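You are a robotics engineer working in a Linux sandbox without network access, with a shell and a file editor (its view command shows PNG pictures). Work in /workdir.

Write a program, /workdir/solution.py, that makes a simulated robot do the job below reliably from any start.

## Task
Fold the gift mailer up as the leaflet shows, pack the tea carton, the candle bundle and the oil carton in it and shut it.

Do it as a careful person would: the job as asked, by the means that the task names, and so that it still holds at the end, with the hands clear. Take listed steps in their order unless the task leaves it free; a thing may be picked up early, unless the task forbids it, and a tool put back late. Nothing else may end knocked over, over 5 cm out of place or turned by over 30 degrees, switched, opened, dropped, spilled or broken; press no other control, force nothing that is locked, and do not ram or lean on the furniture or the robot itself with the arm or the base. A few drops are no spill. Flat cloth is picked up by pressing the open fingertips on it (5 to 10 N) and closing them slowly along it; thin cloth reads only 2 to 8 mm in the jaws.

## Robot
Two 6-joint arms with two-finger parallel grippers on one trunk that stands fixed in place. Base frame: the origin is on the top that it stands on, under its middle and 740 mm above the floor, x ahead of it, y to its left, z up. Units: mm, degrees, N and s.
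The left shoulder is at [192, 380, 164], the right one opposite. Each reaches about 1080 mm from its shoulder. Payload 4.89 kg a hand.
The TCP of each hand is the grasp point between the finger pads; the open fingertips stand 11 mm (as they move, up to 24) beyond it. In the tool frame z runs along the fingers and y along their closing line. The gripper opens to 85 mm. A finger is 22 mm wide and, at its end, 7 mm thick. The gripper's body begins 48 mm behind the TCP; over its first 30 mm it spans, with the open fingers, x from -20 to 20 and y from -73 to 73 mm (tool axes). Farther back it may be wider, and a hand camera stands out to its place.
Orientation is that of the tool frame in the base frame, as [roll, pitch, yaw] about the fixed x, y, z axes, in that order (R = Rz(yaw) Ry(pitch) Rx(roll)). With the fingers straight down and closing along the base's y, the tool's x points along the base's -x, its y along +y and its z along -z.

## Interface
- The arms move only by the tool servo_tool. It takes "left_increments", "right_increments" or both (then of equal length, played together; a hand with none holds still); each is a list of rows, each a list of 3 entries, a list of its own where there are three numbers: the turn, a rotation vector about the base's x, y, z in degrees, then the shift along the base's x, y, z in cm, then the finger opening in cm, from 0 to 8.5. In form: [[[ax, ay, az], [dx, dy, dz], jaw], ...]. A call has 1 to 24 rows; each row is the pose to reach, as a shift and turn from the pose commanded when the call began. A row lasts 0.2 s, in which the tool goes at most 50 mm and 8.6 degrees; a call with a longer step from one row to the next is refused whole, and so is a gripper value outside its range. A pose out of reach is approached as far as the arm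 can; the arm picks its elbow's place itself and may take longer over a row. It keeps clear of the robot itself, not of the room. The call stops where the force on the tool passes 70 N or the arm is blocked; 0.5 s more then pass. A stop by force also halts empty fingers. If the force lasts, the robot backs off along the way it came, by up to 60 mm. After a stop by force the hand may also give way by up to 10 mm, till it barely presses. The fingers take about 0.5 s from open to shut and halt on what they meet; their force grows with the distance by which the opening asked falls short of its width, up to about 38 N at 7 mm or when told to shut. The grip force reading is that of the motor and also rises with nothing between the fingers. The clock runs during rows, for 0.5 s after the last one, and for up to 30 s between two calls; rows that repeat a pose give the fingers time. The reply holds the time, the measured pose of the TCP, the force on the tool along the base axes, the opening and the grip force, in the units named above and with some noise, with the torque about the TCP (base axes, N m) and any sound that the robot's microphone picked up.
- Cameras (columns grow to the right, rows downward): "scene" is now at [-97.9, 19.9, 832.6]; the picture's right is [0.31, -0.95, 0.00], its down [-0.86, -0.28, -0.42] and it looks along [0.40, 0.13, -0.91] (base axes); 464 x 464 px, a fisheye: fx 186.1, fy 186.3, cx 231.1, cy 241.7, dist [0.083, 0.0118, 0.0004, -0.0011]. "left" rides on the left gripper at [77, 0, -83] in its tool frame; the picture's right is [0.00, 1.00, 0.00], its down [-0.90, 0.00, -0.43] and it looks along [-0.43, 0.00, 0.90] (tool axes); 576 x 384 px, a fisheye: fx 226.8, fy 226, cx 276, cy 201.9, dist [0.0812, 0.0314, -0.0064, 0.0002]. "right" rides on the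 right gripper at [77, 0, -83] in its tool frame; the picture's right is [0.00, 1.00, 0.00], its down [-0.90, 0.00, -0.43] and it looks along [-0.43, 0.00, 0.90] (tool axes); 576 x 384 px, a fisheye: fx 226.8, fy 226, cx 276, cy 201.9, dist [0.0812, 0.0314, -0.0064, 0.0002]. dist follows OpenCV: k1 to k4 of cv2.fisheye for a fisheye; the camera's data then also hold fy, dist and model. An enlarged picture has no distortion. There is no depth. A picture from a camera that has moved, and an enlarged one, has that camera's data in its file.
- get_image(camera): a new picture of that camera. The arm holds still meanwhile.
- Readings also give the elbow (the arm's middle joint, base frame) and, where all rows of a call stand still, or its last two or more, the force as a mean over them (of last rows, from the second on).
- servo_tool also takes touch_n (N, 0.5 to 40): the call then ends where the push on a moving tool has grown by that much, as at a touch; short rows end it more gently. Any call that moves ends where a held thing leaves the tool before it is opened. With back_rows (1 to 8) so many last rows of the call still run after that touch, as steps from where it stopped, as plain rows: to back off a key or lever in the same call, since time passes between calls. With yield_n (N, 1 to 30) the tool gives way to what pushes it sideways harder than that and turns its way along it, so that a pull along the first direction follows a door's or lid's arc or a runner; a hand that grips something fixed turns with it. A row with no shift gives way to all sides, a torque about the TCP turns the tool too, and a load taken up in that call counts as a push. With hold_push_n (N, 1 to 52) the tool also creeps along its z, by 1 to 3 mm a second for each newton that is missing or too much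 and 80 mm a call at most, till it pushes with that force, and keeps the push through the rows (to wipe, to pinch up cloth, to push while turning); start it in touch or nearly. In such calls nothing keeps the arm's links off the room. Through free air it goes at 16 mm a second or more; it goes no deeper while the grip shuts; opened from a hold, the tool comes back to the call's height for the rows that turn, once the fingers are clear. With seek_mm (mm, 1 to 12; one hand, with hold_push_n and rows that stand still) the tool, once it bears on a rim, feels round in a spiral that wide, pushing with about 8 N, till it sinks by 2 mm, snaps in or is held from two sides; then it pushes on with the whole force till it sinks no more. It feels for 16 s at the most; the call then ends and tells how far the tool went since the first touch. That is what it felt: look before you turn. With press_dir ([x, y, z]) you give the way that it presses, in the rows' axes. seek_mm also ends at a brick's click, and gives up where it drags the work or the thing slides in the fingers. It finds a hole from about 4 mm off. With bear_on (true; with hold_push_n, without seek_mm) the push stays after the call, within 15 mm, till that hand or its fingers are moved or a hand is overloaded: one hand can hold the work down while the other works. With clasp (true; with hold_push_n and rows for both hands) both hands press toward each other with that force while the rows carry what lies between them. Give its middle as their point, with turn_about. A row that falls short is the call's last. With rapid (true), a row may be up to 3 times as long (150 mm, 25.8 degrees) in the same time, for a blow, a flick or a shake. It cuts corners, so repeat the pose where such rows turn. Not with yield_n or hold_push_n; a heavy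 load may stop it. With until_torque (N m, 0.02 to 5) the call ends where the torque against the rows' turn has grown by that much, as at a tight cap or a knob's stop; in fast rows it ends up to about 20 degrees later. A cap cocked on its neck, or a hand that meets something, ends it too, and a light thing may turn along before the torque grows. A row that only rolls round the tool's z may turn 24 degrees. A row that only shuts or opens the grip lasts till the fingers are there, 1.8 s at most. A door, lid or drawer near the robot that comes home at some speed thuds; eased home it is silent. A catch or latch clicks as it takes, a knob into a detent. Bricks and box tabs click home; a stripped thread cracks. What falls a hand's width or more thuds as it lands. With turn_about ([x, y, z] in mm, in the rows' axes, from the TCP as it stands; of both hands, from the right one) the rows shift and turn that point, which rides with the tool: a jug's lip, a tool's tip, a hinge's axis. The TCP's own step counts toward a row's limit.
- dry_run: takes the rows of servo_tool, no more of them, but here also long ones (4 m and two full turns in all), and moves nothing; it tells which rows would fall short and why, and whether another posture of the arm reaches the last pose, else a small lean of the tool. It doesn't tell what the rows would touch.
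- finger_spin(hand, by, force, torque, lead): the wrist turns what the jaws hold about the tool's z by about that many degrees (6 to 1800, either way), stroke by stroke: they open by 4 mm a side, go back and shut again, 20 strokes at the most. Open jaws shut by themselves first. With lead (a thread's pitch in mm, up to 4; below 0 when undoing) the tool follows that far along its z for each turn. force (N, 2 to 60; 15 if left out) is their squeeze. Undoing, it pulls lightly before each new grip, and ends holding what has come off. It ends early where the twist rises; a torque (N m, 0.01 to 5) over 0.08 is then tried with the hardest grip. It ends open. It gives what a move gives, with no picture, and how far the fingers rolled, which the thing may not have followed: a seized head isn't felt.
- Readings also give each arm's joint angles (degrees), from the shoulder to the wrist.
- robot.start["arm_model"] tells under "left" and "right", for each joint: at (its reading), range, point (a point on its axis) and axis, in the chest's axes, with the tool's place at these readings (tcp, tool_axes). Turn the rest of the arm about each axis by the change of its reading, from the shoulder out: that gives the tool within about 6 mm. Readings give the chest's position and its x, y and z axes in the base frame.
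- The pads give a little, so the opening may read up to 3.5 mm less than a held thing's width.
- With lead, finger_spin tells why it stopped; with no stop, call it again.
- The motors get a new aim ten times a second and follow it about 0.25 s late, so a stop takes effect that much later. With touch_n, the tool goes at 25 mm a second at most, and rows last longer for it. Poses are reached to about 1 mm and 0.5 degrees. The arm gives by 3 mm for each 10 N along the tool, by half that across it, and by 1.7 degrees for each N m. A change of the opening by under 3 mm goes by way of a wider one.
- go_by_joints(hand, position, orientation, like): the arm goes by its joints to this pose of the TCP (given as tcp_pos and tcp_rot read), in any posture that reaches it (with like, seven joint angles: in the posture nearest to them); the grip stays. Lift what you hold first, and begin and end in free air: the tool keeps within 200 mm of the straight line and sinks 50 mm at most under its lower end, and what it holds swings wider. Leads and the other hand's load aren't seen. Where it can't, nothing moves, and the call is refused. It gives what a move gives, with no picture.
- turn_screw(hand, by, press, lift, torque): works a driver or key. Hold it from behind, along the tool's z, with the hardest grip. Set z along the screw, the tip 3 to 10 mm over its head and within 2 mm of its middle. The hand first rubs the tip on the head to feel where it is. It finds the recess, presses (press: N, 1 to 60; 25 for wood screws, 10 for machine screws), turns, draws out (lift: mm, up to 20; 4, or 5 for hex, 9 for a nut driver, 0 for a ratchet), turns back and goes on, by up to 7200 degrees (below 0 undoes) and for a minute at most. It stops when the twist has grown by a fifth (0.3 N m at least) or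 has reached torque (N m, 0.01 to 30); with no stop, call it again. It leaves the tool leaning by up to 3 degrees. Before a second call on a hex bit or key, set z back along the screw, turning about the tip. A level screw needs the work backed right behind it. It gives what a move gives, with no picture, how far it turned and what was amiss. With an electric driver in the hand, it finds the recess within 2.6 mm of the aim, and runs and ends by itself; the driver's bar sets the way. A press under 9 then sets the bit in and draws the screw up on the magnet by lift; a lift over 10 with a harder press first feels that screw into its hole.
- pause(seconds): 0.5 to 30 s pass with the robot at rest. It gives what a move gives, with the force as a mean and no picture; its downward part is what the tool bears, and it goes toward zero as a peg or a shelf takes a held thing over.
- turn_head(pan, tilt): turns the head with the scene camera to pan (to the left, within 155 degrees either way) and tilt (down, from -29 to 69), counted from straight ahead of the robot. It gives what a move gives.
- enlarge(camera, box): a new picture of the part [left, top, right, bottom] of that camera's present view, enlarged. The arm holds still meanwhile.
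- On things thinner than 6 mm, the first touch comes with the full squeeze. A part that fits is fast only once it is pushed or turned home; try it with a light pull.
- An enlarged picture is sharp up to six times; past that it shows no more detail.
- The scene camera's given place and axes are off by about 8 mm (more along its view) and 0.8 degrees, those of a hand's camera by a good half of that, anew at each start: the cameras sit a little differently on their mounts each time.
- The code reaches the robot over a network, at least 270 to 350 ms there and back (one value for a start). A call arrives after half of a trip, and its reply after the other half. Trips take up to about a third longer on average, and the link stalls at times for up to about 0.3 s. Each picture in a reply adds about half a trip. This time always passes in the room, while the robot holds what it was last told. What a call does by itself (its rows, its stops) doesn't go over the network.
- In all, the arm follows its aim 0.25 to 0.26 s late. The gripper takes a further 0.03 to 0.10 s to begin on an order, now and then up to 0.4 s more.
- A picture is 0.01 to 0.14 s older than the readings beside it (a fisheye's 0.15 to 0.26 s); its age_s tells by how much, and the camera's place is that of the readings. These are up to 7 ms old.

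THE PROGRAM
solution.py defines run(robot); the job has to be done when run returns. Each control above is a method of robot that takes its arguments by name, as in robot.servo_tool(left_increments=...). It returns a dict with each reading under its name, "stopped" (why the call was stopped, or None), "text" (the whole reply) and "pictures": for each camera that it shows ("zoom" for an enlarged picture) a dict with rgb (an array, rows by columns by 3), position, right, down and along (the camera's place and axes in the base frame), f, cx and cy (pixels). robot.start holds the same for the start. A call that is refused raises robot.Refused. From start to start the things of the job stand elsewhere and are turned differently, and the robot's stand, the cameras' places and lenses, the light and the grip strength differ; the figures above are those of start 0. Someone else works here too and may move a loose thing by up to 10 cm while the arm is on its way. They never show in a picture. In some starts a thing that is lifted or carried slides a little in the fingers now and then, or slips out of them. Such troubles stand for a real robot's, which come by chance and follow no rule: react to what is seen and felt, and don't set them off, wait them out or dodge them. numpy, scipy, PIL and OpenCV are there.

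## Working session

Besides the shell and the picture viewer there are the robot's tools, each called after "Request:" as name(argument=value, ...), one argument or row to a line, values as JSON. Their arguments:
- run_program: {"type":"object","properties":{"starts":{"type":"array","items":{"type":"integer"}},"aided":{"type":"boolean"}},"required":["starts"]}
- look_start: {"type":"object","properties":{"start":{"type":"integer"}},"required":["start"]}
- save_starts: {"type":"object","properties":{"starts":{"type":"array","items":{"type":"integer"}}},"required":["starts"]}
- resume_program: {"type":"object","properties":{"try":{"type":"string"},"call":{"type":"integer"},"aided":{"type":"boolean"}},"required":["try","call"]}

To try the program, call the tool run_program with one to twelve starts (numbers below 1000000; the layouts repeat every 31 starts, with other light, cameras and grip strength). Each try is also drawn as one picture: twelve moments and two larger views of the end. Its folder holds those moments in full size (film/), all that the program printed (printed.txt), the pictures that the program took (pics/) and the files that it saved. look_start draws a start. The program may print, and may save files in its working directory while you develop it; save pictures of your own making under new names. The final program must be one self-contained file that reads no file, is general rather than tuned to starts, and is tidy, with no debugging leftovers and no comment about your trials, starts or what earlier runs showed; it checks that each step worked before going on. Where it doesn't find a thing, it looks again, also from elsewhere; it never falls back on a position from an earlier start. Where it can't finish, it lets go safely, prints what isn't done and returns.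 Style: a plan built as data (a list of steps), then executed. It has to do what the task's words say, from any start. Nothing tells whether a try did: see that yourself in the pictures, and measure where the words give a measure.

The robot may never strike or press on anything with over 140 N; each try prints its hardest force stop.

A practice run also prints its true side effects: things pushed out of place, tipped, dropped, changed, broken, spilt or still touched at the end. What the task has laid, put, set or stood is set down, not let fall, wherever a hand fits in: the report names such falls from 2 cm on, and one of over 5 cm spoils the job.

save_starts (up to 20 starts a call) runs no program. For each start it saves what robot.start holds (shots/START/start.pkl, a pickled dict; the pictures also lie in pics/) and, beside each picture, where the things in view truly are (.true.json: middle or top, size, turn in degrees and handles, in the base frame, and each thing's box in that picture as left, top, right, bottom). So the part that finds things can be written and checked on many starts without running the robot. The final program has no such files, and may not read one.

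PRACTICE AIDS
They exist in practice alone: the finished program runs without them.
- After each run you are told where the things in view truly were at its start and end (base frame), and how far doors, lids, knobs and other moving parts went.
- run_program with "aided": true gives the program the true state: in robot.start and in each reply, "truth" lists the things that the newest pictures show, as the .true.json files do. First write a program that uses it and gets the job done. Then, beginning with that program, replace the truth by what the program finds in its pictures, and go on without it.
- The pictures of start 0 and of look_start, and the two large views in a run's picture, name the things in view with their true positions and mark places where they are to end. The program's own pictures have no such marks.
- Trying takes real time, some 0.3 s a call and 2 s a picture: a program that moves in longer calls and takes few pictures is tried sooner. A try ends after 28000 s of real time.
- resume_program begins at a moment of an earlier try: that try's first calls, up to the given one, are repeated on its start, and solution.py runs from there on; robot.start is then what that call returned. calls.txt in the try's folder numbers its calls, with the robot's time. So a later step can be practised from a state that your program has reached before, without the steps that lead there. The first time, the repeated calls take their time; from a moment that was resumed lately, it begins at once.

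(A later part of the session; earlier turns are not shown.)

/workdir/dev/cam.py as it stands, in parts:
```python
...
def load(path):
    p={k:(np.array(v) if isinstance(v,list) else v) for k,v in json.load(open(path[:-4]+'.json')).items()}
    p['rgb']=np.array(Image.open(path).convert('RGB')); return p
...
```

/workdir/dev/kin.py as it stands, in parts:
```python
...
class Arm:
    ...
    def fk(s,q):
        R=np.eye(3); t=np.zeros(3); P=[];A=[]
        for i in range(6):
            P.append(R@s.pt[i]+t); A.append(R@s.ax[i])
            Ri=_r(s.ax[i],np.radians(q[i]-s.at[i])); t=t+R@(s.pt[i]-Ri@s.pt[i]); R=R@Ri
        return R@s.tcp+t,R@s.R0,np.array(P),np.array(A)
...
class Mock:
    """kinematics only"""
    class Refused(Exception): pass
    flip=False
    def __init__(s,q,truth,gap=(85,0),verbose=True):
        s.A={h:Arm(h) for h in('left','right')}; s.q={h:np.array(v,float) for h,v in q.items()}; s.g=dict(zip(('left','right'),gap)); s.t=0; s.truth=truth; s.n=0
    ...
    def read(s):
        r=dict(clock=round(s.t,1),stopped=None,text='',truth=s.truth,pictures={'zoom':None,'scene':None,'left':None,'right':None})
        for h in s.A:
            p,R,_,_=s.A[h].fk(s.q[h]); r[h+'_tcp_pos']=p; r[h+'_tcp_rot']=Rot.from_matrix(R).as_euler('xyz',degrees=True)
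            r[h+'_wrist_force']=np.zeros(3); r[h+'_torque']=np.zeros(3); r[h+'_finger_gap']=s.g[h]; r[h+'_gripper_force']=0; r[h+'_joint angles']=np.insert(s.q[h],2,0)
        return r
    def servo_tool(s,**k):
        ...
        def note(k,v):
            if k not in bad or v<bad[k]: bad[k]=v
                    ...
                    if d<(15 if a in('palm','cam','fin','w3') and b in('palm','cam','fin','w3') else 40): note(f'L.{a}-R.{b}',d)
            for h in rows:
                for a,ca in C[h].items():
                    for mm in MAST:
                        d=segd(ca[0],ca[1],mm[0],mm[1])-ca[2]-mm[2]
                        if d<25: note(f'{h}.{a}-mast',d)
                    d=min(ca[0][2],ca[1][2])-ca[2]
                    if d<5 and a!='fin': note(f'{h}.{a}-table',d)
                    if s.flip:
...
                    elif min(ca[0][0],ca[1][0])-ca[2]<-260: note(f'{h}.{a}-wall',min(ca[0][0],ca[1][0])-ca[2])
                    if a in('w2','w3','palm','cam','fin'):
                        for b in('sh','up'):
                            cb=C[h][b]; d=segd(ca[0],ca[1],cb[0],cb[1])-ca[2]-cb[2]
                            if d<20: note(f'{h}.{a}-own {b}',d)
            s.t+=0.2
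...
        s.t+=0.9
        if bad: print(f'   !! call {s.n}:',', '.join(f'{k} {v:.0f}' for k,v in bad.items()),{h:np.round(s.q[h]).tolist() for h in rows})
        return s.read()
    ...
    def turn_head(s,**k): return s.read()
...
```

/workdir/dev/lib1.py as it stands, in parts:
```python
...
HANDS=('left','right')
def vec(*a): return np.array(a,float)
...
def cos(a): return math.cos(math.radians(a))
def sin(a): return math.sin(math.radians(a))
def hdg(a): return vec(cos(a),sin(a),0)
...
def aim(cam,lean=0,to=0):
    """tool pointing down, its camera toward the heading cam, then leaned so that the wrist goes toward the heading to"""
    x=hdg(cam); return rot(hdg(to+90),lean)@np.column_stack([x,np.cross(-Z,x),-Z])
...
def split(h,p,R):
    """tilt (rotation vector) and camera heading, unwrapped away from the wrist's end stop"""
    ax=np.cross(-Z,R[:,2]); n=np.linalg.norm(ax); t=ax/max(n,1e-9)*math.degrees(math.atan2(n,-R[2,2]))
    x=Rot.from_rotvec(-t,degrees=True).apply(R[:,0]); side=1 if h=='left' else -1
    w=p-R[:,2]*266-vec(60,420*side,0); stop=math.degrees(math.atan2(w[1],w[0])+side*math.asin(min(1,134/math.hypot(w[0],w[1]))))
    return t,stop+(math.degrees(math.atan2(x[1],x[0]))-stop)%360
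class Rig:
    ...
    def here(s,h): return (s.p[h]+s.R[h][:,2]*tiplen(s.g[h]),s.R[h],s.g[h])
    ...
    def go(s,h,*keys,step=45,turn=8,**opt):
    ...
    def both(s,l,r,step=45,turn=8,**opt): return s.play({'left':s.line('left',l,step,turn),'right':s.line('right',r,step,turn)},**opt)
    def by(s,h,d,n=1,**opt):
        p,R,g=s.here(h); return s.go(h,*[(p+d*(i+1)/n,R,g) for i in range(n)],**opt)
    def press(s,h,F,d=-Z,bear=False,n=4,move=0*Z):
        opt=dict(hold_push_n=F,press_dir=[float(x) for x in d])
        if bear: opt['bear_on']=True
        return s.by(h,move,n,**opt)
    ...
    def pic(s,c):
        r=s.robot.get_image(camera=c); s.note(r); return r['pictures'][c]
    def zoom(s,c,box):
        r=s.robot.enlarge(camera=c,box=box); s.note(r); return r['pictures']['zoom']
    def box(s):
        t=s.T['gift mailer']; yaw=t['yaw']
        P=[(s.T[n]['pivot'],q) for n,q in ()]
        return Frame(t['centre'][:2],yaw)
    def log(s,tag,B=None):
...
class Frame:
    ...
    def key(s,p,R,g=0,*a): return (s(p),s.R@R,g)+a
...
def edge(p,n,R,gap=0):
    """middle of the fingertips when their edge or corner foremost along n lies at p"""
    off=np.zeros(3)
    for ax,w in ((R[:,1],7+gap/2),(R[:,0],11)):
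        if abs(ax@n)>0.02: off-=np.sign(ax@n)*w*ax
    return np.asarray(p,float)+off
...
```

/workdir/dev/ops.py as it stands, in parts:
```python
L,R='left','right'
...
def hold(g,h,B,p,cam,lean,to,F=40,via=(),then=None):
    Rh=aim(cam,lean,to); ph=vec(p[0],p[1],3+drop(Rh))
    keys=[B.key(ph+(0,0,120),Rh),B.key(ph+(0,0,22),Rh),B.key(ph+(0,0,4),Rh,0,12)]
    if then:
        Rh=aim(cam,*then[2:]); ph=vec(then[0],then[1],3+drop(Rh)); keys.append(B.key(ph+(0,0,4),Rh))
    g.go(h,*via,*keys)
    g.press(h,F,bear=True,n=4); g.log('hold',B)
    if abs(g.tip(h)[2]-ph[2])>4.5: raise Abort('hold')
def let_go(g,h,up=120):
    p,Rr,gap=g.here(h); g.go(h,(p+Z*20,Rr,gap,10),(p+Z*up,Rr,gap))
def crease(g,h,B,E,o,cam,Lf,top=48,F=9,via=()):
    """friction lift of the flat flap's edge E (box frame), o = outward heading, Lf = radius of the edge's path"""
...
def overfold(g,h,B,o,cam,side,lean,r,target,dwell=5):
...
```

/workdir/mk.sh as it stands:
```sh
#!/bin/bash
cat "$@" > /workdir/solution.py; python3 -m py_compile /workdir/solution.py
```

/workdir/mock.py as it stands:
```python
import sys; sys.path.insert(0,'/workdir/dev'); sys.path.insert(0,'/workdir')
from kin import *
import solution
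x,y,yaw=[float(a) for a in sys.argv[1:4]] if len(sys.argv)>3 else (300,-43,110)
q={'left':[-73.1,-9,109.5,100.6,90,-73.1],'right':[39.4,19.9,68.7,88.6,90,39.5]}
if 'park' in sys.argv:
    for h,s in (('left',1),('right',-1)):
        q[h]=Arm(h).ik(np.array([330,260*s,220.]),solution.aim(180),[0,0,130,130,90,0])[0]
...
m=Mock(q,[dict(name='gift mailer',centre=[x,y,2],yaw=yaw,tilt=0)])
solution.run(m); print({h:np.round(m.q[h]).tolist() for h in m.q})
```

View /workdir/pics/fl2.png

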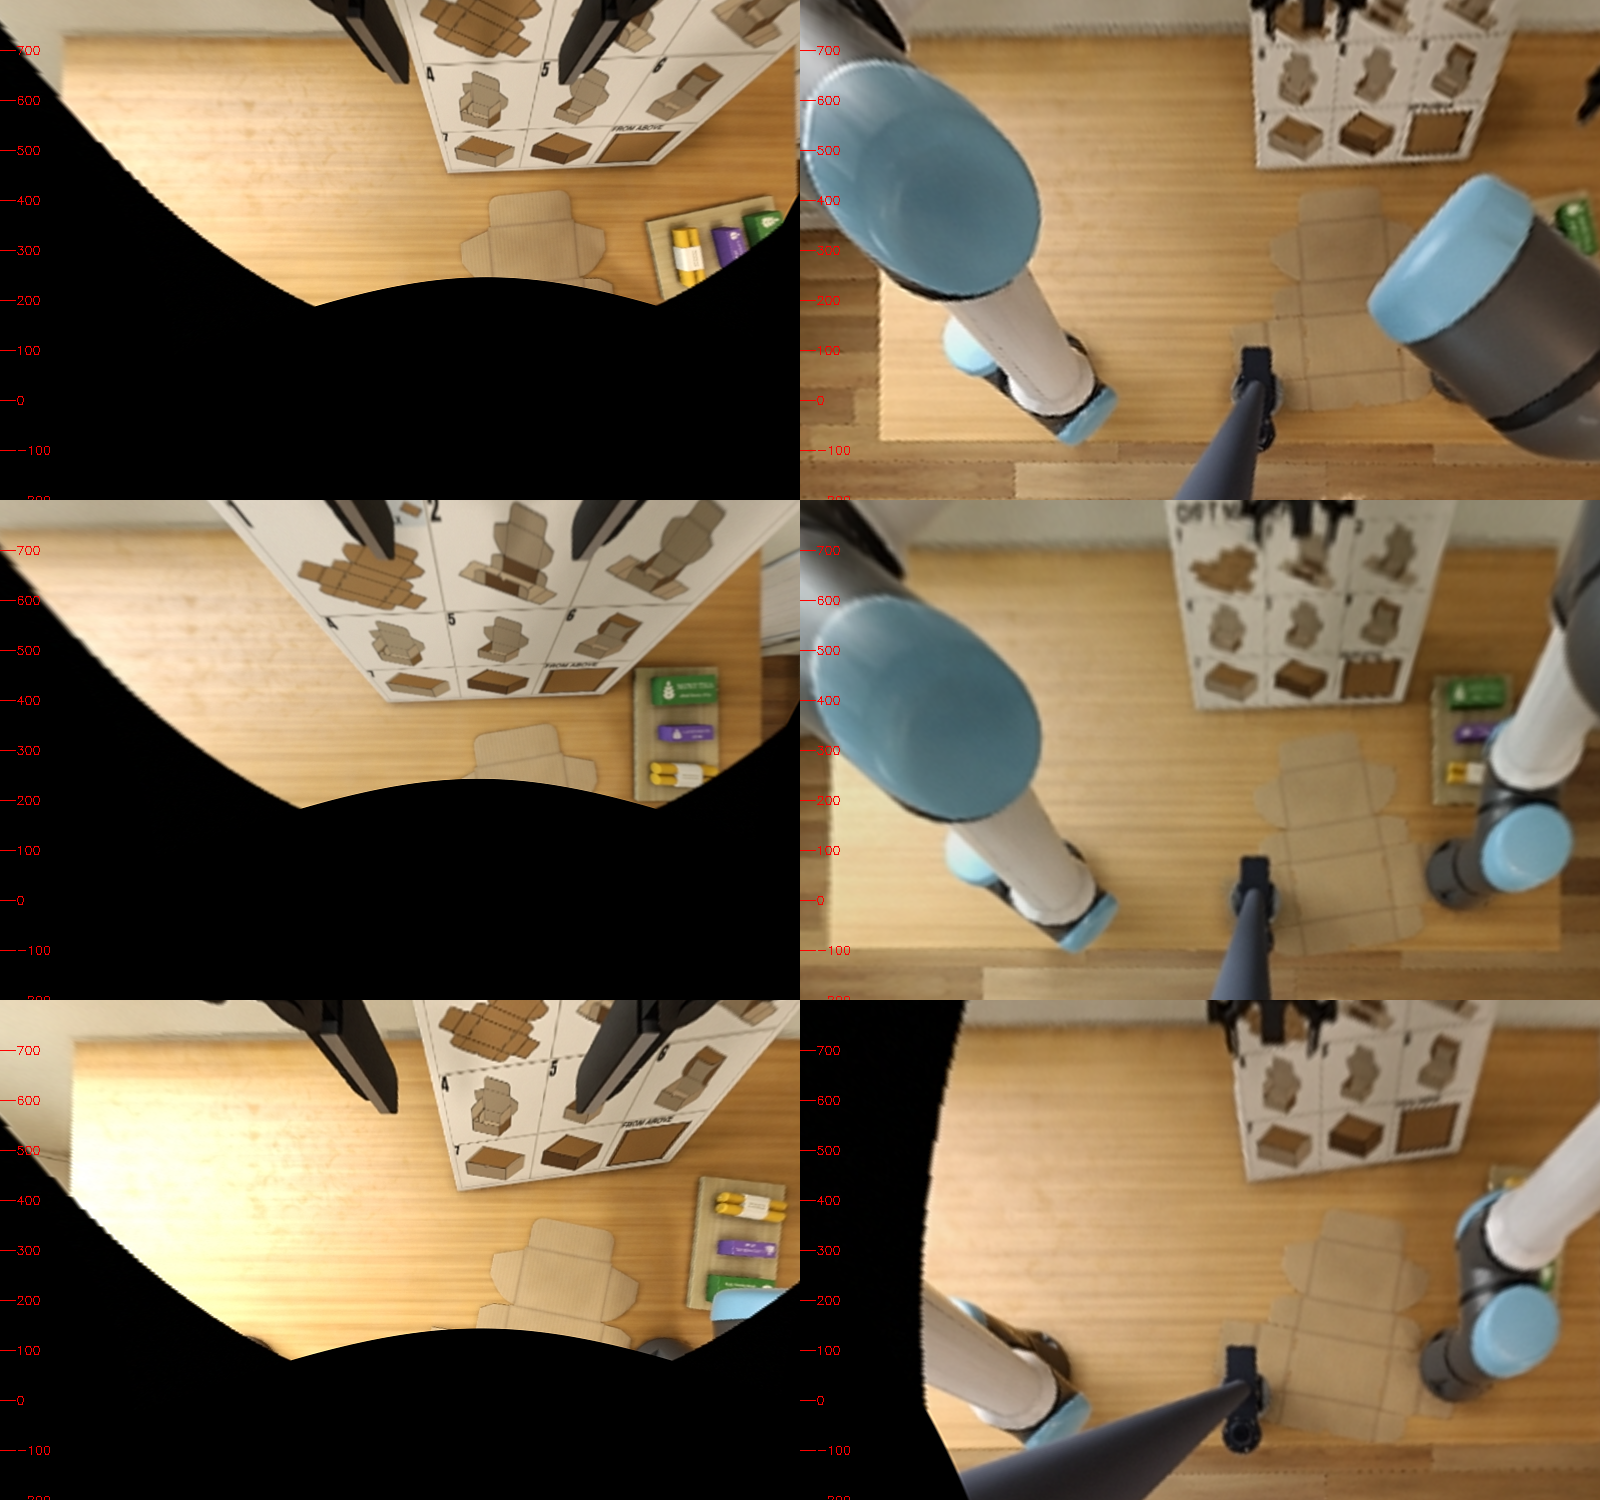

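```bash
cd /workdir; cat > dev/startops.py <<'EOF'
SIDE={L:1,R:-1}
def base(h): return vec(60,420*SIDE[h],0)
def other(h): return R if h==L else L
def wrap(a): return (a+180)%360-180
def park_key(h): return (vec(300,700*SIDE[h],330),aim(180),0)
def swing(g,h,p,Ra,gap=0,z=330):
    """keys that lead round the arm's own base at a safe height"""
    p0,R0,g0=g.here(h); a=(p0-base(h))[:2]; b=(np.asarray(p)-base(h))[:2]
    a0,a1=math.degrees(math.atan2(a[1],a[0])),math.degrees(math.atan2(b[1],b[0])); n=max(1,int(abs(a1-a0)/30+1))
    keys=[(vec(p0[0],p0[1],max(z,p0[2])),R0,g0)]
    t0,c0=split(h,p0,R0); t1,c1=split(h,np.asarray(p),Ra)
    for i in range(1,n+1):
        f=i/n; r=np.hypot(*a)*(1-f)+np.hypot(*b)*f
        if i<n: r=max(r,330)
        Ri=Rot.from_rotvec(t0+(t1-t0)*f,degrees=True).as_matrix()@aim(c0+(c1-c0)*f)
        keys.append((base(h)+hdg(a0+(a1-a0)*f)*r+Z*max(z,p[2]),Ri,gap))
    return keys+[(np.asarray(p),Ra,gap)]
def between(B,G,f): return Frame(B.c+(G.c-B.c)*f,B.yaw+wrap(G.yaw-B.yaw)*f)
def slide(g,B,G,xmax=350,F=20):
    best=None
    for h in HANDS:
        for P in ((0,0),(0,-55),(0,95),(0,190),(0,245),(100,0),(-100,0),(175,0),(-175,0)):
            pts=np.array([between(B,G,f)(P[0],P[1],0) for f in np.linspace(0,1,9)])
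            d=np.linalg.norm(pts-base(h),axis=1)
            m=min(d.min()-270,750-d.max(),np.linalg.norm(pts-base(other(h)),axis=1).min()-290,np.linalg.norm(pts,axis=1).min()-165,max(xmax,pts[0,0]+10)-pts[:,0].max()+20,pts[:,0].min()+30)
            s=min(m,40)-np.hypot(P[0],P[1]-50)*0.05
            if best is None or s>best[0]: best=(s,m,h,P)
    s,m,h,P=best; turn=wrap(G.yaw-B.yaw); print('slide',h,P,round(m),round(turn))
    if np.linalg.norm(g.here(other(h))[0]-park_key(other(h))[0])>30: g.go(other(h),*swing(g,other(h),*park_key(other(h))))
    mid=between(B,G,0.5)(P[0],P[1],0)-base(h)
    V=aim(math.degrees(math.atan2(mid[1],mid[0]))+180+18*SIDE[h]-turn/2-B.yaw); p=vec(P[0],P[1],3)
    g.go(h,*swing(g,h,B(p+Z*150),B.R@V,85),B.key(p+Z*22,V,85),B.key(p+Z*1,V,85,10))
    g.press(h,F,n=4); g.log('pressed',B); p[2]=g.here(h)[0][2]
    n=int(max(np.linalg.norm(G(p)-B(p))/22,abs(turn)/5,2))+1
    g.go(h,*[between(B,G,i/n).key(p,V,85) for i in range(1,n+1)],G.key(p,V,85),hold_push_n=F,press_dir=[0,0,-1]); g.log('slid',G)
    let_go(g,h,200)
    return h
def raise_front(g,B):
    g.both(swing(g,L,B(20,30,200),B.R@aim(90,20,60)),swing(g,R,B(30,-150,200),B.R@aim(0)))
    hold(g,L,B,(25,35),90,22,60)
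    o=-90; cam=0; u=35
    crease(g,R,B,(u,-128),o,cam,67,top=60)
    H=vec(u,-61.5,1.5)
    def Q(d,z,a,skew,st=20):
        Ra=aim(cam+skew,a,o+skew); return B.key(edge(vec(u,-d,z),Y+Z*0.5,Ra),Ra,0,st)
    P=lambda t,r,a,skew:Q(61.5+r*cos(t),1.5+r*sin(t),a,skew,12)
    g.go(R,Q(140,30,40,28),Q(135,13,40,28,12),Q(116,13,40,28,12)); g.log('under',B)
    g.go(R,P(35,54,40,28),P(55,53,40,25),P(75,52,35,15),P(90,50,25,0)); g.log('up',B)
    overfold(g,R,B,o,cam,u,12,48,152)
    g.by(R,B.d(0,-25,90),3); g.log('off',B)
def raise_back(g,B):
    let_go(g,L); g.go(L,B.key((35,250,150),aim(0)))
    hold(g,R,B,(-30,-25),0,12,0,then=(-30,-35,22,-70))
    o=90; cam=0; u=35
    crease(g,L,B,(u,311),o,cam,62,top=66)
    def Q(d,z,a,skew,st=20):
        Ra=aim(cam-skew,a,o-skew); return B.key(edge(vec(u,d,z),-Y+Z*0.5,Ra),Ra,0,st)
    P=lambda t,r,a=42,st=25:Q(61.5+r*cos(t),1.5+r*sin(t),a,25*np.clip((100-t)/60,0,1),st)
    g.go(L,Q(325,40,40,25),Q(318,12,40,25,15),Q(290,12,40,25,12)); g.log('under',B)
    g.go(L,*[P(t,228+t*0.08) for t in range(10,101,10)]); g.log('arc',B)
    g.go(L,*[P(t,237,42,40) for t in (90,75,60,45)],P(38,280,45,40),Q(280,20,50,25,40),*[Q(d,z,50,sk,st) for d,z,sk,st in ((170,20,25,40),(135,26,25,15),(110,38,20,15),(85,50,10,15),(63,54,0,15))]); g.log('in',B)
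    overfold(g,L,B,o,cam,-u,48,53,161)
    g.go(L,Q(120,35,50,15),Q(200,35,50,25,30),Q(290,120,30,25,45),B.key((u,300,300),aim(0))); g.log('off',B)
EOF
cat > dev/e4.py <<'EOF'
def run(robot):
    g=Rig(robot)
    try: job(g)
    except Abort as e: print('ABORT',e)
def job(g):
    g.both(swing(g,L,*park_key(L),z=380),swing(g,R,*park_key(R),z=380))
    g.note(g.robot.turn_head(pan=0,tilt=65)); g.pic('scene')
    g.zoom('scene',[90,150,260,320]); g.zoom('scene',[204,150,374,320]); B=g.box()
    if B.c[1]>0: way=[(280,0,None),(290,0,0)]; xmax=350
    else: way=[(70,230,None),(170,285,0),(330,280,0)]; xmax=560
    for x,y,yaw in way:
        for i in range(3):
            G=Frame((x,y),B.yaw if yaw is None else yaw)
            if np.linalg.norm(G.c-B.c)<25 and abs(wrap(G.yaw-B.yaw))<5: break
            if abs(wrap(G.yaw-B.yaw))>110 or (yaw==0 and B.yaw<-150): G=between(B,Frame((x,y),90),1)
            h=slide(g,B,G,xmax); g.pic('scene'); B=g.box()
    for h in (h,other(h)):
        g.go(other(h),*swing(g,other(h),*park_key(other(h))))
        for v,cam in ((40,-90),(120,90)) if h==L else ((40,-90),(20,150)):
            k=B.key((20,v,210),aim(cam),85); g.go(h,*swing(g,h,k[0],k[1],85,210)); g.pic(h)
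    g.go(h,*swing(g,h,*park_key(h)))
    g.zoom('scene',[160,150,300,290] if xmax==350 else [110,140,250,280]); B=g.box()
    raise_front(g,B); B=g.box()
    raise_back(g,B)
    let_go(g,R); g.go(R,B.key((30,-200,300),aim(0)))
    g.zoom('scene',[160,150,300,290] if xmax==350 else [110,140,250,280]); g.log('end',B)
EOF
cat >> dev/kin.py <<'EOF'
EOF
python3 - <<'EOF'
s=open('/workdir/dev/kin.py').read()
s=s.replace("            s.t+=0.2\n","""            s.t+=0.2
        if 'hold_push_n' in k and len(rows)==1 and g>8:
            h=next(iter(rows)); p,R=s.A[h].fk(s.q[h])[:2]; p0,R0=base[h]; t=s.truth[0]; D=R@R0.T
            c=p+D@(np.array(t['centre'],float)-p0); s.truth=[dict(t,centre=[c[0],c[1],2],yaw=(t['yaw']+np.degrees(np.arctan2(D[1,0],D[0,0]))+180)%360-180)]
""")
s=s.replace("""                    if min(ca[0][0],ca[1][0])-ca[2]<-260""","""                    if s.flip:
                        P=ca[0]+(ca[1]-ca[0])*np.linspace(0,1,6)[:,None]
                        for y0,y1,x0 in ((-295,125,400),(-430,-15,425)):
                            t=np.clip(((P[:,0]-x0)*0.58+P[:,2]*0.81),0,326); Q=np.c_[x0+t*0.58,np.clip(P[:,1],y0,y1),t*0.81]
                            d=np.linalg.norm(P-Q,axis=1).min()-ca[2]
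                            if d<20: note(f'{h}.{a}-leaflet',d)
                        if P[:,0].max()+ca[2]>700: note(f'{h}.{a}-frontwall',720-P[:,0].max()-ca[2])
                    elif min(ca[0][0],ca[1][0])-ca[2]<-260""")
s=s.replace("    class Refused(Exception): pass\n","    class Refused(Exception): pass\n    flip=False\n")
open('/workdir/dev/kin.py','w').write(s)
s=open('/workdir/mock.py').read()
s=s.replace("m=Mock(q,","""if sys.argv[1:2]==['s']: pass
m=Mock(q,""").replace("x,y,yaw=[float(a) for a in sys.argv[1:4]] if len(sys.argv)>3 else (300,-43,110)","x,y,yaw=[float(a) for a in sys.argv[1:4]] if len(sys.argv)>3 else (300,-43,110)")
s=s.replace("if sys.argv[1:2]==['s']: pass\n","""if len(sys.argv)==2:
    import json; n=int(sys.argv[1]); st=pickle.load(open(f'/workdir/shots/{n}/start.pkl','rb'))
    q={h:np.array(st[h+'_joint angles'])[[0,1,3,4,5,6]] for h in q}
    t=[t for c in ('scene','left','right') for t in json.load(open(f'/workdir/shots/{n}/pics/000_{c}.true.json'))['things'] if t['name']=='gift mailer'][0]
    x,y,yaw=*t['centre'][:2],t['yaw']; Mock.flip=y<0
if 'flip' in sys.argv: Mock.flip=True
""")
open('/workdir/mock.py','w').write(s)
EOF
./mk.sh dev/lib1.py dev/ops.py dev/startops.py dev/e4.py; for s in 0 16 29 22; do echo == $s; python3 mock.py $s | grep '!!\|ABORT\|^slide\|Error' | cut -c1-250; done
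```

```text
== 0
slide left (-100, 0) 62 0
slide left (0, 0) 80 -106
   !! call 40: right joint5 1 {'right': [14.0, -1.0, 145.0, 146.0, 59.0, 45.0]}
   !! call 43: L.w2-R.palm 31, L.w3-R.palm 13 {'right': [34.0, 10.0, 133.0, 150.0, 80.0, -146.0]}
   !! call 44: L.w2-R.palm 32 {'right': [28.0, 1.0, 137.0, 144.0, 79.0, -152.0]}
   !! call 47: left joint5 2 {'left': [7.0, -26.0, 135.0, 110.0, 90.0, -173.0]}
   !! call 51: left joint5 3 {'left': [-8.0, -17.0, 153.0, 136.0, 90.0, 172.0]}
   !! call 52: left joint5 3, left elbow 4 {'left': [-8.0, -13.0, 155.0, 142.0, 90.0, 172.0]}
   !! call 53: left elbow 4, left joint5 3 {'left': [-8.0, -12.0, 155.0, 143.0, 90.0, 172.0]}
   !! call 54: left elbow 4, left joint5 3 {'left': [-8.0, -12.0, 155.0, 143.0, 90.0, 172.0]}
   !! call 55: left elbow 4, left joint5 1 {'left': [-6.0, -12.0, 154.0, 143.0, 90.0, 174.0]}
   !! call 56: left elbow 5, left joint5 0 {'left': [-5.0, -11.0, 154.0, 143.0, 90.0, 175.0]}
   !! call 57: left elbow 5, left joint5 -0 {'left': [-5.0, -11.0, 154.0, 143.0, 90.0, 175.0]}
   !! call 58: left joint5 -1 {'left': [-4.0, -11.0, 154.0, 143.0, 90.0, 176.0]}
   !! call 59: left joint5 -2 {'left': [-3.0, -10.0, 154.0, 143.0, 90.0, 177.0]}
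   !! call 60: left joint5 -5 {'left': [0.0, -17.0, 149.0, 133.0, 90.0, 108.0]}
   !! call 62: left joint5 -5 {'left': [5.0, -18.0, 146.0, 129.0, 90.0, -175.0]}
   !! call 63: left joint5 -4 {'left': [-3.0, -21.0, 149.0, 128.0, 90.0, -15.0]}
   !! call 64: left joint5 3 {'left': [-8.0, -20.0, 152.0, 132.0, 90.0, 172.0]}
   !! call 68: left joint5 1 {'left': [16.0, -19.0, 134.0, 129.0, 50.0, -159.0]}
   !! call 69: left joint5 1 {'left': [3.0, -27.0, 133.0, 102.0, 48.0, -14.0]}
   !! call 73: left elbow 4, left joint5 -0 {'left': [3.0, 7.0, 155.0, 166.0, 40.0, -175.0]}
   !! call 75: left elbow 4, left joint5 0 {'left': [3.0, 5.0, 155.0, 163.0, 42.0, -175.0]}
   !! call 76: left elbow 4 {'left': [-3.0, 2.0, 152.0, 143.0, 42.0, -8.0]}
   !! call 78: left joint5 -2 {'left': [-3.0, -33.0, 116.0, 83.0, 90.0, 177.0]}
== 16
slide left (-100, 0) 1 0
   !! call 3: left elbow 4 {'left': [-21.0, -8.0, 155.0, 147.0, 90.0, -42.0]}
   !! call 4: left elbow 4 {'left': [-21.0, -8.0, 155.0, 147.0, 90.0, -42.0]}
   !! call 5: left elbow 5 {'left': [41.0, 24.0, 114.0, 139.0, 90.0, 20.0]}
slide left (0, 0) 80 -70
slide left (0, 0) 80 -90
   !! call 43: right joint5 1 {'right': [14.0, -1.0, 145.0, 146.0, 59.0, 45.0]}
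   !! call 46: L.w2-R.palm 31, L.w3-R.palm 13 {'right': [34.0, 10.0, 133.0, 150.0, 80.0, -146.0]}
   !! call 47: L.w2-R.palm 32 {'right': [28.0, 1.0, 137.0, 144.0, 79.0, -152.0]}
   !! call 50: left joint5 2 {'left': [7.0, -26.0, 135.0, 110.0, 90.0, -173.0]}
   !! call 54: left joint5 3 {'left': [-8.0, -17.0, 153.0, 136.0, 90.0, 172.0]}
   !! call 55: left joint5 3, left elbow 4 {'left': [-8.0, -13.0, 155.0, 142.0, 90.0, 172.0]}
   !! call 56: left elbow 4, left joint5 3 {'left': [-8.0, -12.0, 155.0, 143.0, 90.0, 172.0]}
   !! call 57: left elbow 4, left joint5 3 {'left': [-8.0, -12.0, 155.0, 143.0, 90.0, 172.0]}
   !! call 58: left elbow 4, left joint5 1 {'left': [-6.0, -12.0, 154.0, 143.0, 90.0, 174.0]}
   !! call 59: left elbow 5, left joint5 0 {'left': [-5.0, -11.0, 154.0, 143.0, 90.0, 175.0]}
   !! call 60: left elbow 5, left joint5 -0 {'left': [-5.0, -11.0, 154.0, 143.0, 90.0, 175.0]}
   !! call 61: left joint5 -1 {'left': [-4.0, -11.0, 154.0, 143.0, 90.0, 176.0]}
   !! call 62: left joint5 -2 {'left': [-3.0, -10.0, 154.0, 143.0, 90.0, 177.0]}
   !! call 63: left joint5 -5 {'left': [0.0, -17.0, 150.0, 133.0, 90.0, 108.0]}
   !! call 65: left joint5 -5 {'left': [5.0, -18.0, 146.0, 129.0, 90.0, -175.0]}
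   !! call 66: left joint5 -4 {'left': [-3.0, -21.0, 149.0, 128.0, 90.0, -15.0]}
   !! call 67: left joint5 3 {'left': [-8.0, -20.0, 152.0, 132.0, 90.0, 172.0]}
   !! call 71: left joint5 1 {'left': [16.0, -19.0, 134.0, 129.0, 50.0, -159.0]}
   !! call 72: left joint5 1 {'left': [3.0, -27.0, 133.0, 102.0, 48.0, -14.0]}
   !! call 76: left elbow 4, left joint5 -0 {'left': [3.0, 7.0, 155.0, 166.0, 40.0, -175.0]}
   !! call 78: left elbow 4, left joint5 0 {'left': [3.0, 5.0, 155.0, 163.0, 42.0, -175.0]}
   !! call 79: left elbow 4 {'left': [-3.0, 2.0, 152.0, 143.0, 42.0, -8.0]}
   !! call 81: left joint5 -2 {'left': [-3.0, -33.0, 116.0, 83.0, 90.0, 177.0]}
== 29
slide left (0, 190) 40 0
slide left (0, 0) 80 -95
slide left (0, 0) 80 -90
   !! call 45: right joint5 1 {'right': [14.0, -1.0, 145.0, 146.0, 59.0, 45.0]}
   !! call 48: L.w2-R.palm 31, L.w3-R.palm 13 {'right': [34.0, 10.0, 133.0, 150.0, 80.0, -146.0]}
   !! call 49: L.w2-R.palm 32 {'right': [28.0, 1.0, 137.0, 144.0, 79.0, -152.0]}
   !! call 52: left joint5 2 {'left': [7.0, -26.0, 135.0, 110.0, 90.0, -173.0]}
   !! call 56: left joint5 3 {'left': [-8.0, -17.0, 153.0, 136.0, 90.0, 172.0]}
   !! call 57: left joint5 3, left elbow 4 {'left': [-8.0, -13.0, 155.0, 142.0, 90.0, 172.0]}
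   !! call 58: left elbow 4, left joint5 3 {'left': [-8.0, -12.0, 155.0, 143.0, 90.0, 172.0]}
   !! call 59: left elbow 4, left joint5 3 {'left': [-8.0, -12.0, 155.0, 143.0, 90.0, 172.0]}
   !! call 60: left elbow 4, left joint5 1 {'left': [-6.0, -12.0, 154.0, 143.0, 90.0, 174.0]}
   !! call 61: left elbow 5, left joint5 0 {'left': [-5.0, -11.0, 154.0, 143.0, 90.0, 175.0]}
   !! call 62: left elbow 5, left joint5 -0 {'left': [-5.0, -11.0, 154.0, 143.0, 90.0, 175.0]}
   !! call 63: left joint5 -1 {'left': [-4.0, -11.0, 154.0, 143.0, 90.0, 176.0]}
   !! call 64: left joint5 -2 {'left': [-3.0, -10.0, 154.0, 143.0, 90.0, 177.0]}
   !! call 65: left joint5 -5 {'left': [0.0, -17.0, 149.0, 133.0, 90.0, 108.0]}
   !! call 67: left joint5 -5 {'left': [5.0, -18.0, 146.0, 129.0, 90.0, -175.0]}
   !! call 68: left joint5 -4 {'left': [-3.0, -21.0, 149.0, 128.0, 90.0, -15.0]}
   !! call 69: left joint5 3 {'left': [-8.0, -20.0, 152.0, 132.0, 90.0, 172.0]}
   !! call 73: left joint5 1 {'left': [16.0, -19.0, 134.0, 129.0, 50.0, -159.0]}
   !! call 74: left joint5 1 {'left': [3.0, -27.0, 133.0, 102.0, 48.0, -14.0]}
   !! call 78: left elbow 4, left joint5 -0 {'left': [3.0, 7.0, 155.0, 166.0, 40.0, -175.0]}
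   !! call 80: left elbow 4, left joint5 0 {'left': [3.0, 5.0, 155.0, 163.0, 42.0, -175.0]}
   !! call 81: left elbow 4 {'left': [-3.0, 2.0, 152.0, 143.0, 42.0, -8.0]}
   !! call 83: left joint5 -2 {'left': [-3.0, -33.0, 116.0, 83.0, 90.0, 177.0]}
== 22
slide left (0, 245) 21 0
   !! call 6: left elbow 5 {'left': [3.0, -7.0, 154.0, 147.0, 90.0, -35.0]}
slide left (100, 0) -20 80
   !! call 8: left elbow 4 {'left': [57.0, -8.0, 155.0, 147.0, 90.0, -24.0]}
   !! call 9: left elbow 4 {'left': [57.0, -8.0, 155.0, 147.0, 90.0, -24.0]}
   !! call 10: left elbow -1, left joint2 4 {'left': [0.0, -17.0, 160.0, 143.0, 90.0, -1.0]}
   !! call 11: left elbow -0 {'left': [0.0, -41.0, 135.0, 94.0, 90.0, -1.0]}
slide left (175, 0) 45 0
   !! call 21: right.palm-leaflet -0, right.fin-leaflet -10 {'right': [35.0, 28.0, 74.0, 101.0, 90.0, -37.0]}
   !! call 22: right.palm-leaflet 14, right.fin-leaflet 18 {'right': [59.0, 43.0, 48.0, 91.0, 90.0, -31.0]}
   !! call 30: right.cam-leaflet 12 {'right': [49.0, 32.0, 98.0, 130.0, 90.0, -131.0]}
   !! call 31: right.cam-leaflet 11 {'right': [49.0, 32.0, 99.0, 131.0, 90.0, -131.0]}
   !! call 32: right.cam-leaflet 11 {'right': [49.0, 32.0, 99.0, 131.0, 90.0, -131.0]}
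   !! call 33: right.cam-leaflet 12 {'right': [50.0, 33.0, 97.0, 130.0, 90.0, -130.0]}
   !! call 34: right.cam-leaflet 17 {'right': [50.0, 33.0, 96.0, 130.0, 90.0, -130.0]}
   !! call 35: right.cam-leaflet 20 {'right': [50.0, 34.0, 96.0, 130.0, 90.0, -130.0]}
   !! call 41: right.cam-leaflet -17, right joint5 1, right.palm-leaflet 2 {'right': [35.0, 32.0, 113.0, 150.0, 50.0, -171.0]}
   !! call 42: right.palm-leaflet 7, right.cam-leaflet -7 {'right': [47.0, 30.0, 104.0, 153.0, 73.0, -130.0]}
   !! call 43: L.w2-R.palm 31, L.w3-R.palm 13 {'right': [53.0, 38.0, 88.0, 136.0, 83.0, -127.0]}
   !! call 44: L.w2-R.palm 32 {'right': [50.0, 31.0, 96.0, 136.0, 82.0, -129.0]}
```

```bash
cd /workdir; python3 - <<'EOF'
s=open('/workdir/dev/startops.py').read()
s=s.replace("B.R@aim(0)))\n    hold","B.R@aim(180)))\n    hold").replace("o=-90; cam=0; u=35","o=-90; cam=180; u=35").replace("o=90; cam=0; u=35","o=90; cam=180; u=35")
s=s.replace("g.go(L,B.key((35,250,150),aim(0)))","g.go(L,B.key((35,250,150),aim(180)))").replace("hold(g,R,B,(-30,-25),0,12,0,then=(-30,-35,22,-70))","hold(g,R,B,(-35,-28),-90,18,180,then=(-35,-37,22,-135))").replace("B.key((u,300,300),aim(0))","B.key((u,300,300),aim(180))")
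open('/workdir/dev/startops.py','w').write(s)
s=open('/workdir/dev/e4.py').read()
s=s.replace("way=[(70,230,None),(170,285,0),(330,280,0)]","way=[(50,215,None),(180,290,-45),(230,340,0),(330,310,0)]").replace("B.key((30,-200,300),aim(0))","B.key((30,-200,300),aim(180))")
s=s.replace("for v,cam in ((40,-90),(120,90)) if h==L else ((40,-90),(20,150)):","for v,cam in ((40,-100),(40,100)) if h==L else ((0,-80),(0,130)):").replace("(20,v,210)","(0,v,230)").replace("85,210)","85,230)")
open('/workdir/dev/e4.py','w').write(s)
EOF
./mk.sh dev/lib1.py dev/ops.py dev/startops.py dev/e4.py; for s in 0 22 6; do echo == $s; python3 mock.py $s | grep '!!\|ABORT\|^slide\|Error' | cut -c1-250; done
```

```text
== 0
slide left (-100, 0) 62 0
slide left (0, 0) 80 -106
   !! call 36: L.w2-R.palm 31, L.w3-R.palm 13 {'right': [34.0, 10.0, 133.0, 150.0, 80.0, 34.0]}
   !! call 37: L.w2-R.palm 32 {'right': [28.0, 1.0, 137.0, 144.0, 79.0, 28.0]}
   !! call 43: left elbow 4 {'left': [-8.0, -13.0, 155.0, 142.0, 90.0, -8.0]}
   !! call 44: left elbow 4 {'left': [-8.0, -12.0, 155.0, 143.0, 90.0, -8.0]}
   !! call 45: left elbow 4 {'left': [-8.0, -12.0, 155.0, 143.0, 90.0, -8.0]}
   !! call 46: left elbow 4 {'left': [-6.0, -12.0, 154.0, 143.0, 90.0, -6.0]}
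   !! call 47: left elbow 5 {'left': [-5.0, -11.0, 154.0, 143.0, 90.0, -5.0]}
   !! call 48: left elbow 5 {'left': [-5.0, -11.0, 154.0, 143.0, 90.0, -5.0]}
   !! call 57: left elbow 4 {'left': [3.0, 7.0, 155.0, 166.0, 40.0, 5.0]}
   !! call 59: left elbow 4 {'left': [3.0, 5.0, 155.0, 163.0, 42.0, 5.0]}
== 22
slide left (0, 245) 13 0
   !! call 6: left elbow 3 {'left': [7.0, -9.0, 156.0, 146.0, 90.0, -33.0]}
   !! call 7: left elbow 4 {'left': [7.0, -34.0, 133.0, 99.0, 90.0, -33.0]}
slide left (0, 245) 6 35
   !! call 8: left elbow 3 {'left': [7.0, -9.0, 156.0, 146.0, 90.0, -4.0]}
   !! call 9: left elbow 3 {'left': [7.0, -9.0, 156.0, 146.0, 90.0, -4.0]}
   !! call 10: left elbow 2 {'left': [-35.0, -7.0, 154.0, 147.0, 90.0, -11.0]}
slide left (175, 0) 81 45
slide left (175, 0) 75 0
   !! call 24: right.fin-leaflet -10, right.palm-leaflet 20 {'right': [36.0, 25.0, 74.0, 100.0, 90.0, -45.0]}
   !! call 44: right.palm-leaflet 2 {'right': [37.0, 35.0, 109.0, 151.0, 51.0, 12.0]}
   !! call 45: right.palm-leaflet 7 {'right': [49.0, 33.0, 100.0, 152.0, 74.0, 51.0]}
   !! call 46: L.w2-R.palm 31, L.w3-R.palm 13 {'right': [54.0, 41.0, 83.0, 134.0, 83.0, 55.0]}
   !! call 47: L.w2-R.palm 32 {'right': [52.0, 34.0, 90.0, 134.0, 83.0, 52.0]}
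   !! call 51: L.sh-R.palm -11, L.up-R.palm -4, L.sh-R.w3 -11, L.up-R.w2 -7, L.up-R.w3 -4, L.sh-R.w2 -14 {'right': [63.0, 38.0, 97.0, 156.0, 97.0, -28.0]}
   !! call 52: L.sh-R.w2 26, L.sh-R.w3 28, L.up-R.w2 33, L.up-R.w3 35 {'right': [63.0, 38.0, 97.0, 156.0, 97.0, -28.0]}
   !! call 53: L.sh-R.w2 27, L.sh-R.w3 30, L.up-R.w2 34, L.up-R.w3 37 {'left': [-56.0, 2.0, 142.0, 144.0, 90.0, -56.0]}
   !! call 54: L.sh-R.w2 30, L.sh-R.w3 33, L.up-R.w2 37, L.up-R.w3 40 {'left': [-56.0, 3.0, 142.0, 145.0, 90.0, -56.0]}
   !! call 55: L.sh-R.w2 30, L.sh-R.w3 33, L.up-R.w2 37, L.up-R.w3 40 {'left': [-56.0, 3.0, 142.0, 145.0, 90.0, -56.0]}
   !! call 56: L.sh-R.w2 30, L.sh-R.w3 32, L.up-R.w2 37, L.up-R.w3 39 {'left': [-55.0, 2.0, 143.0, 145.0, 90.0, -55.0]}
   !! call 57: L.sh-R.w2 29, L.sh-R.w3 32, L.up-R.w2 36, L.up-R.w3 39 {'left': [-55.0, 2.0, 143.0, 145.0, 90.0, -55.0]}
   !! call 58: L.sh-R.w2 29, L.sh-R.w3 32, L.up-R.w2 36, L.up-R.w3 39 {'left': [-54.0, 2.0, 143.0, 145.0, 90.0, -54.0]}
   !! call 59: L.sh-R.w2 29, L.sh-R.w3 31, L.up-R.w2 36, L.up-R.w3 38 {'left': [-54.0, 1.0, 144.0, 145.0, 90.0, -54.0]}
   !! call 60: L.sh-R.w2 28, L.sh-R.w3 31, L.up-R.w2 35, L.up-R.w3 38 {'left': [-54.0, 1.0, 144.0, 145.0, 90.0, -54.0]}
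   !! call 61: L.sh-R.w2 26, L.sh-R.w3 29, L.up-R.w2 33, L.up-R.w3 36 {'left': [-50.0, -10.0, 142.0, 132.0, 90.0, -50.0]}
   !! call 62: L.sh-R.w2 26, L.sh-R.w3 29, L.up-R.w2 33, L.up-R.w3 36 {'left': [-50.0, -11.0, 142.0, 131.0, 90.0, -50.0]}
   !! call 63: L.sh-R.w2 26, L.sh-R.w3 29, L.up-R.w2 33, L.up-R.w3 36 {'left': [-56.0, -3.0, 140.0, 137.0, 90.0, -56.0]}
   !! call 64: L.sh-R.w2 31, L.sh-R.w3 34, L.up-R.w2 38 {'left': [-58.0, 20.0, 117.0, 98.0, 86.0, -85.0]}
   !! call 65: L.sh-R.w2 25, L.sh-R.w3 28, L.up-R.w2 32, L.up-R.w3 35 {'left': [-42.0, -25.0, 126.0, 69.0, 60.0, -50.0]}
   !! call 66: L.sh-R.w2 25, L.sh-R.w3 28, L.up-R.w2 32, L.up-R.w3 35 {'left': [-50.0, 4.0, 136.0, 94.0, 67.0, -69.0]}
   !! call 67: L.sh-R.w2 26, L.sh-R.w3 29, L.up-R.w2 33, L.up-R.w3 36 {'left': [-51.0, -1.0, 141.0, 98.0, 61.0, -62.0]}
   !! call 68: L.sh-R.w2 25, L.sh-R.w3 28, L.up-R.w2 32, L.up-R.w3 35 {'left': [-42.0, -1.0, 148.0, 110.0, 56.0, -53.0]}
   !! call 69: L.sh-R.w2 25, L.sh-R.w3 28, L.up-R.w2 32, L.up-R.w3 35 {'left': [-51.0, -2.0, 141.0, 99.0, 62.0, -61.0]}
   !! call 70: L.sh-R.w2 26, L.sh-R.w3 29, L.up-R.w2 33, L.up-R.w3 36 {'left': [-54.0, -22.0, 111.0, 89.0, 90.0, -54.0]}
   !! call 71: L.sh-R.w2 29, L.sh-R.w3 30, L.up-R.w2 36, L.up-R.w3 37, L.sh-R.palm 18, L.up-R.palm 25 {'right': [63.0, 28.0, 93.0, 141.0, 97.0, -28.0]}
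   !! call 72: L.sh-R.palm 38 {'right': [48.0, 14.0, 78.0, 92.0, 90.0, 48.0]}
== 6
slide left (0, 245) 28 0
slide left (0, 245) 14 40
   !! call 10: left elbow 4 {'left': [-35.0, -7.0, 154.0, 147.0, 90.0, -10.0]}
slide left (175, 0) 81 45
slide left (175, 0) 75 0
   !! call 24: right.fin-leaflet -10, right.palm-leaflet 20 {'right': [36.0, 25.0, 74.0, 100.0, 90.0, -45.0]}
   !! call 44: right.palm-leaflet 2 {'right': [37.0, 35.0, 109.0, 151.0, 51.0, 12.0]}
   !! call 45: right.palm-leaflet 7 {'right': [49.0, 33.0, 100.0, 152.0, 74.0, 51.0]}
   !! call 46: L.w2-R.palm 31, L.w3-R.palm 13 {'right': [54.0, 41.0, 83.0, 134.0, 83.0, 55.0]}
   !! call 47: L.w2-R.palm 32 {'right': [52.0, 34.0, 90.0, 134.0, 83.0, 52.0]}
   !! call 51: L.sh-R.palm -11, L.up-R.palm -4, L.sh-R.w3 -11, L.up-R.w2 -7, L.up-R.w3 -4, L.sh-R.w2 -14 {'right': [63.0, 38.0, 97.0, 156.0, 97.0, -28.0]}
   !! call 52: L.sh-R.w2 26, L.sh-R.w3 28, L.up-R.w2 33, L.up-R.w3 35 {'right': [63.0, 38.0, 97.0, 156.0, 97.0, -28.0]}
   !! call 53: L.sh-R.w2 27, L.sh-R.w3 30, L.up-R.w2 34, L.up-R.w3 37 {'left': [-56.0, 2.0, 142.0, 144.0, 90.0, -56.0]}
   !! call 54: L.sh-R.w2 30, L.sh-R.w3 33, L.up-R.w2 37, L.up-R.w3 40 {'left': [-56.0, 3.0, 142.0, 145.0, 90.0, -56.0]}
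   !! call 55: L.sh-R.w2 30, L.sh-R.w3 33, L.up-R.w2 37, L.up-R.w3 40 {'left': [-56.0, 3.0, 142.0, 145.0, 90.0, -56.0]}
   !! call 56: L.sh-R.w2 30, L.sh-R.w3 32, L.up-R.w2 37, L.up-R.w3 39 {'left': [-55.0, 2.0, 143.0, 145.0, 90.0, -55.0]}
   !! call 57: L.sh-R.w2 29, L.sh-R.w3 32, L.up-R.w2 36, L.up-R.w3 39 {'left': [-55.0, 2.0, 143.0, 145.0, 90.0, -55.0]}
   !! call 58: L.sh-R.w2 29, L.sh-R.w3 32, L.up-R.w2 36, L.up-R.w3 39 {'left': [-54.0, 2.0, 143.0, 145.0, 90.0, -54.0]}
   !! call 59: L.sh-R.w2 29, L.sh-R.w3 31, L.up-R.w2 36, L.up-R.w3 38 {'left': [-54.0, 1.0, 144.0, 145.0, 90.0, -54.0]}
   !! call 60: L.sh-R.w2 28, L.sh-R.w3 31, L.up-R.w2 35, L.up-R.w3 38 {'left': [-54.0, 1.0, 144.0, 145.0, 90.0, -54.0]}
   !! call 61: L.sh-R.w2 26, L.sh-R.w3 29, L.up-R.w2 33, L.up-R.w3 36 {'left': [-50.0, -10.0, 142.0, 132.0, 90.0, -50.0]}
   !! call 62: L.sh-R.w2 26, L.sh-R.w3 29, L.up-R.w2 33, L.up-R.w3 36 {'left': [-50.0, -11.0, 142.0, 131.0, 90.0, -50.0]}
   !! call 63: L.sh-R.w2 26, L.sh-R.w3 29, L.up-R.w2 33, L.up-R.w3 36 {'left': [-56.0, -3.0, 140.0, 137.0, 90.0, -56.0]}
   !! call 64: L.sh-R.w2 31, L.sh-R.w3 34, L.up-R.w2 38 {'left': [-58.0, 20.0, 117.0, 98.0, 86.0, -85.0]}
   !! call 65: L.sh-R.w2 25, L.sh-R.w3 28, L.up-R.w2 32, L.up-R.w3 35 {'left': [-42.0, -25.0, 126.0, 69.0, 60.0, -50.0]}
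   !! call 66: L.sh-R.w2 25, L.sh-R.w3 28, L.up-R.w2 32, L.up-R.w3 35 {'left': [-50.0, 4.0, 136.0, 94.0, 67.0, -69.0]}
   !! call 67: L.sh-R.w2 26, L.sh-R.w3 29, L.up-R.w2 33, L.up-R.w3 36 {'left': [-51.0, -1.0, 141.0, 98.0, 61.0, -62.0]}
   !! call 68: L.sh-R.w2 25, L.sh-R.w3 28, L.up-R.w2 32, L.up-R.w3 35 {'left': [-42.0, -1.0, 148.0, 110.0, 56.0, -53.0]}
   !! call 69: L.sh-R.w2 25, L.sh-R.w3 28, L.up-R.w2 32, L.up-R.w3 35 {'left': [-51.0, -2.0, 141.0, 99.0, 62.0, -61.0]}
   !! call 70: L.sh-R.w2 26, L.sh-R.w3 29, L.up-R.w2 33, L.up-R.w3 36 {'left': [-54.0, -22.0, 111.0, 89.0, 90.0, -54.0]}
   !! call 71: L.sh-R.w2 29, L.sh-R.w3 30, L.up-R.w2 36, L.up-R.w3 37, L.sh-R.palm 18, L.up-R.palm 25 {'right': [63.0, 28.0, 93.0, 141.0, 97.0, -28.0]}
   !! call 72: L.sh-R.palm 38 {'right': [48.0, 14.0, 78.0, 92.0, 90.0, 48.0]}
```

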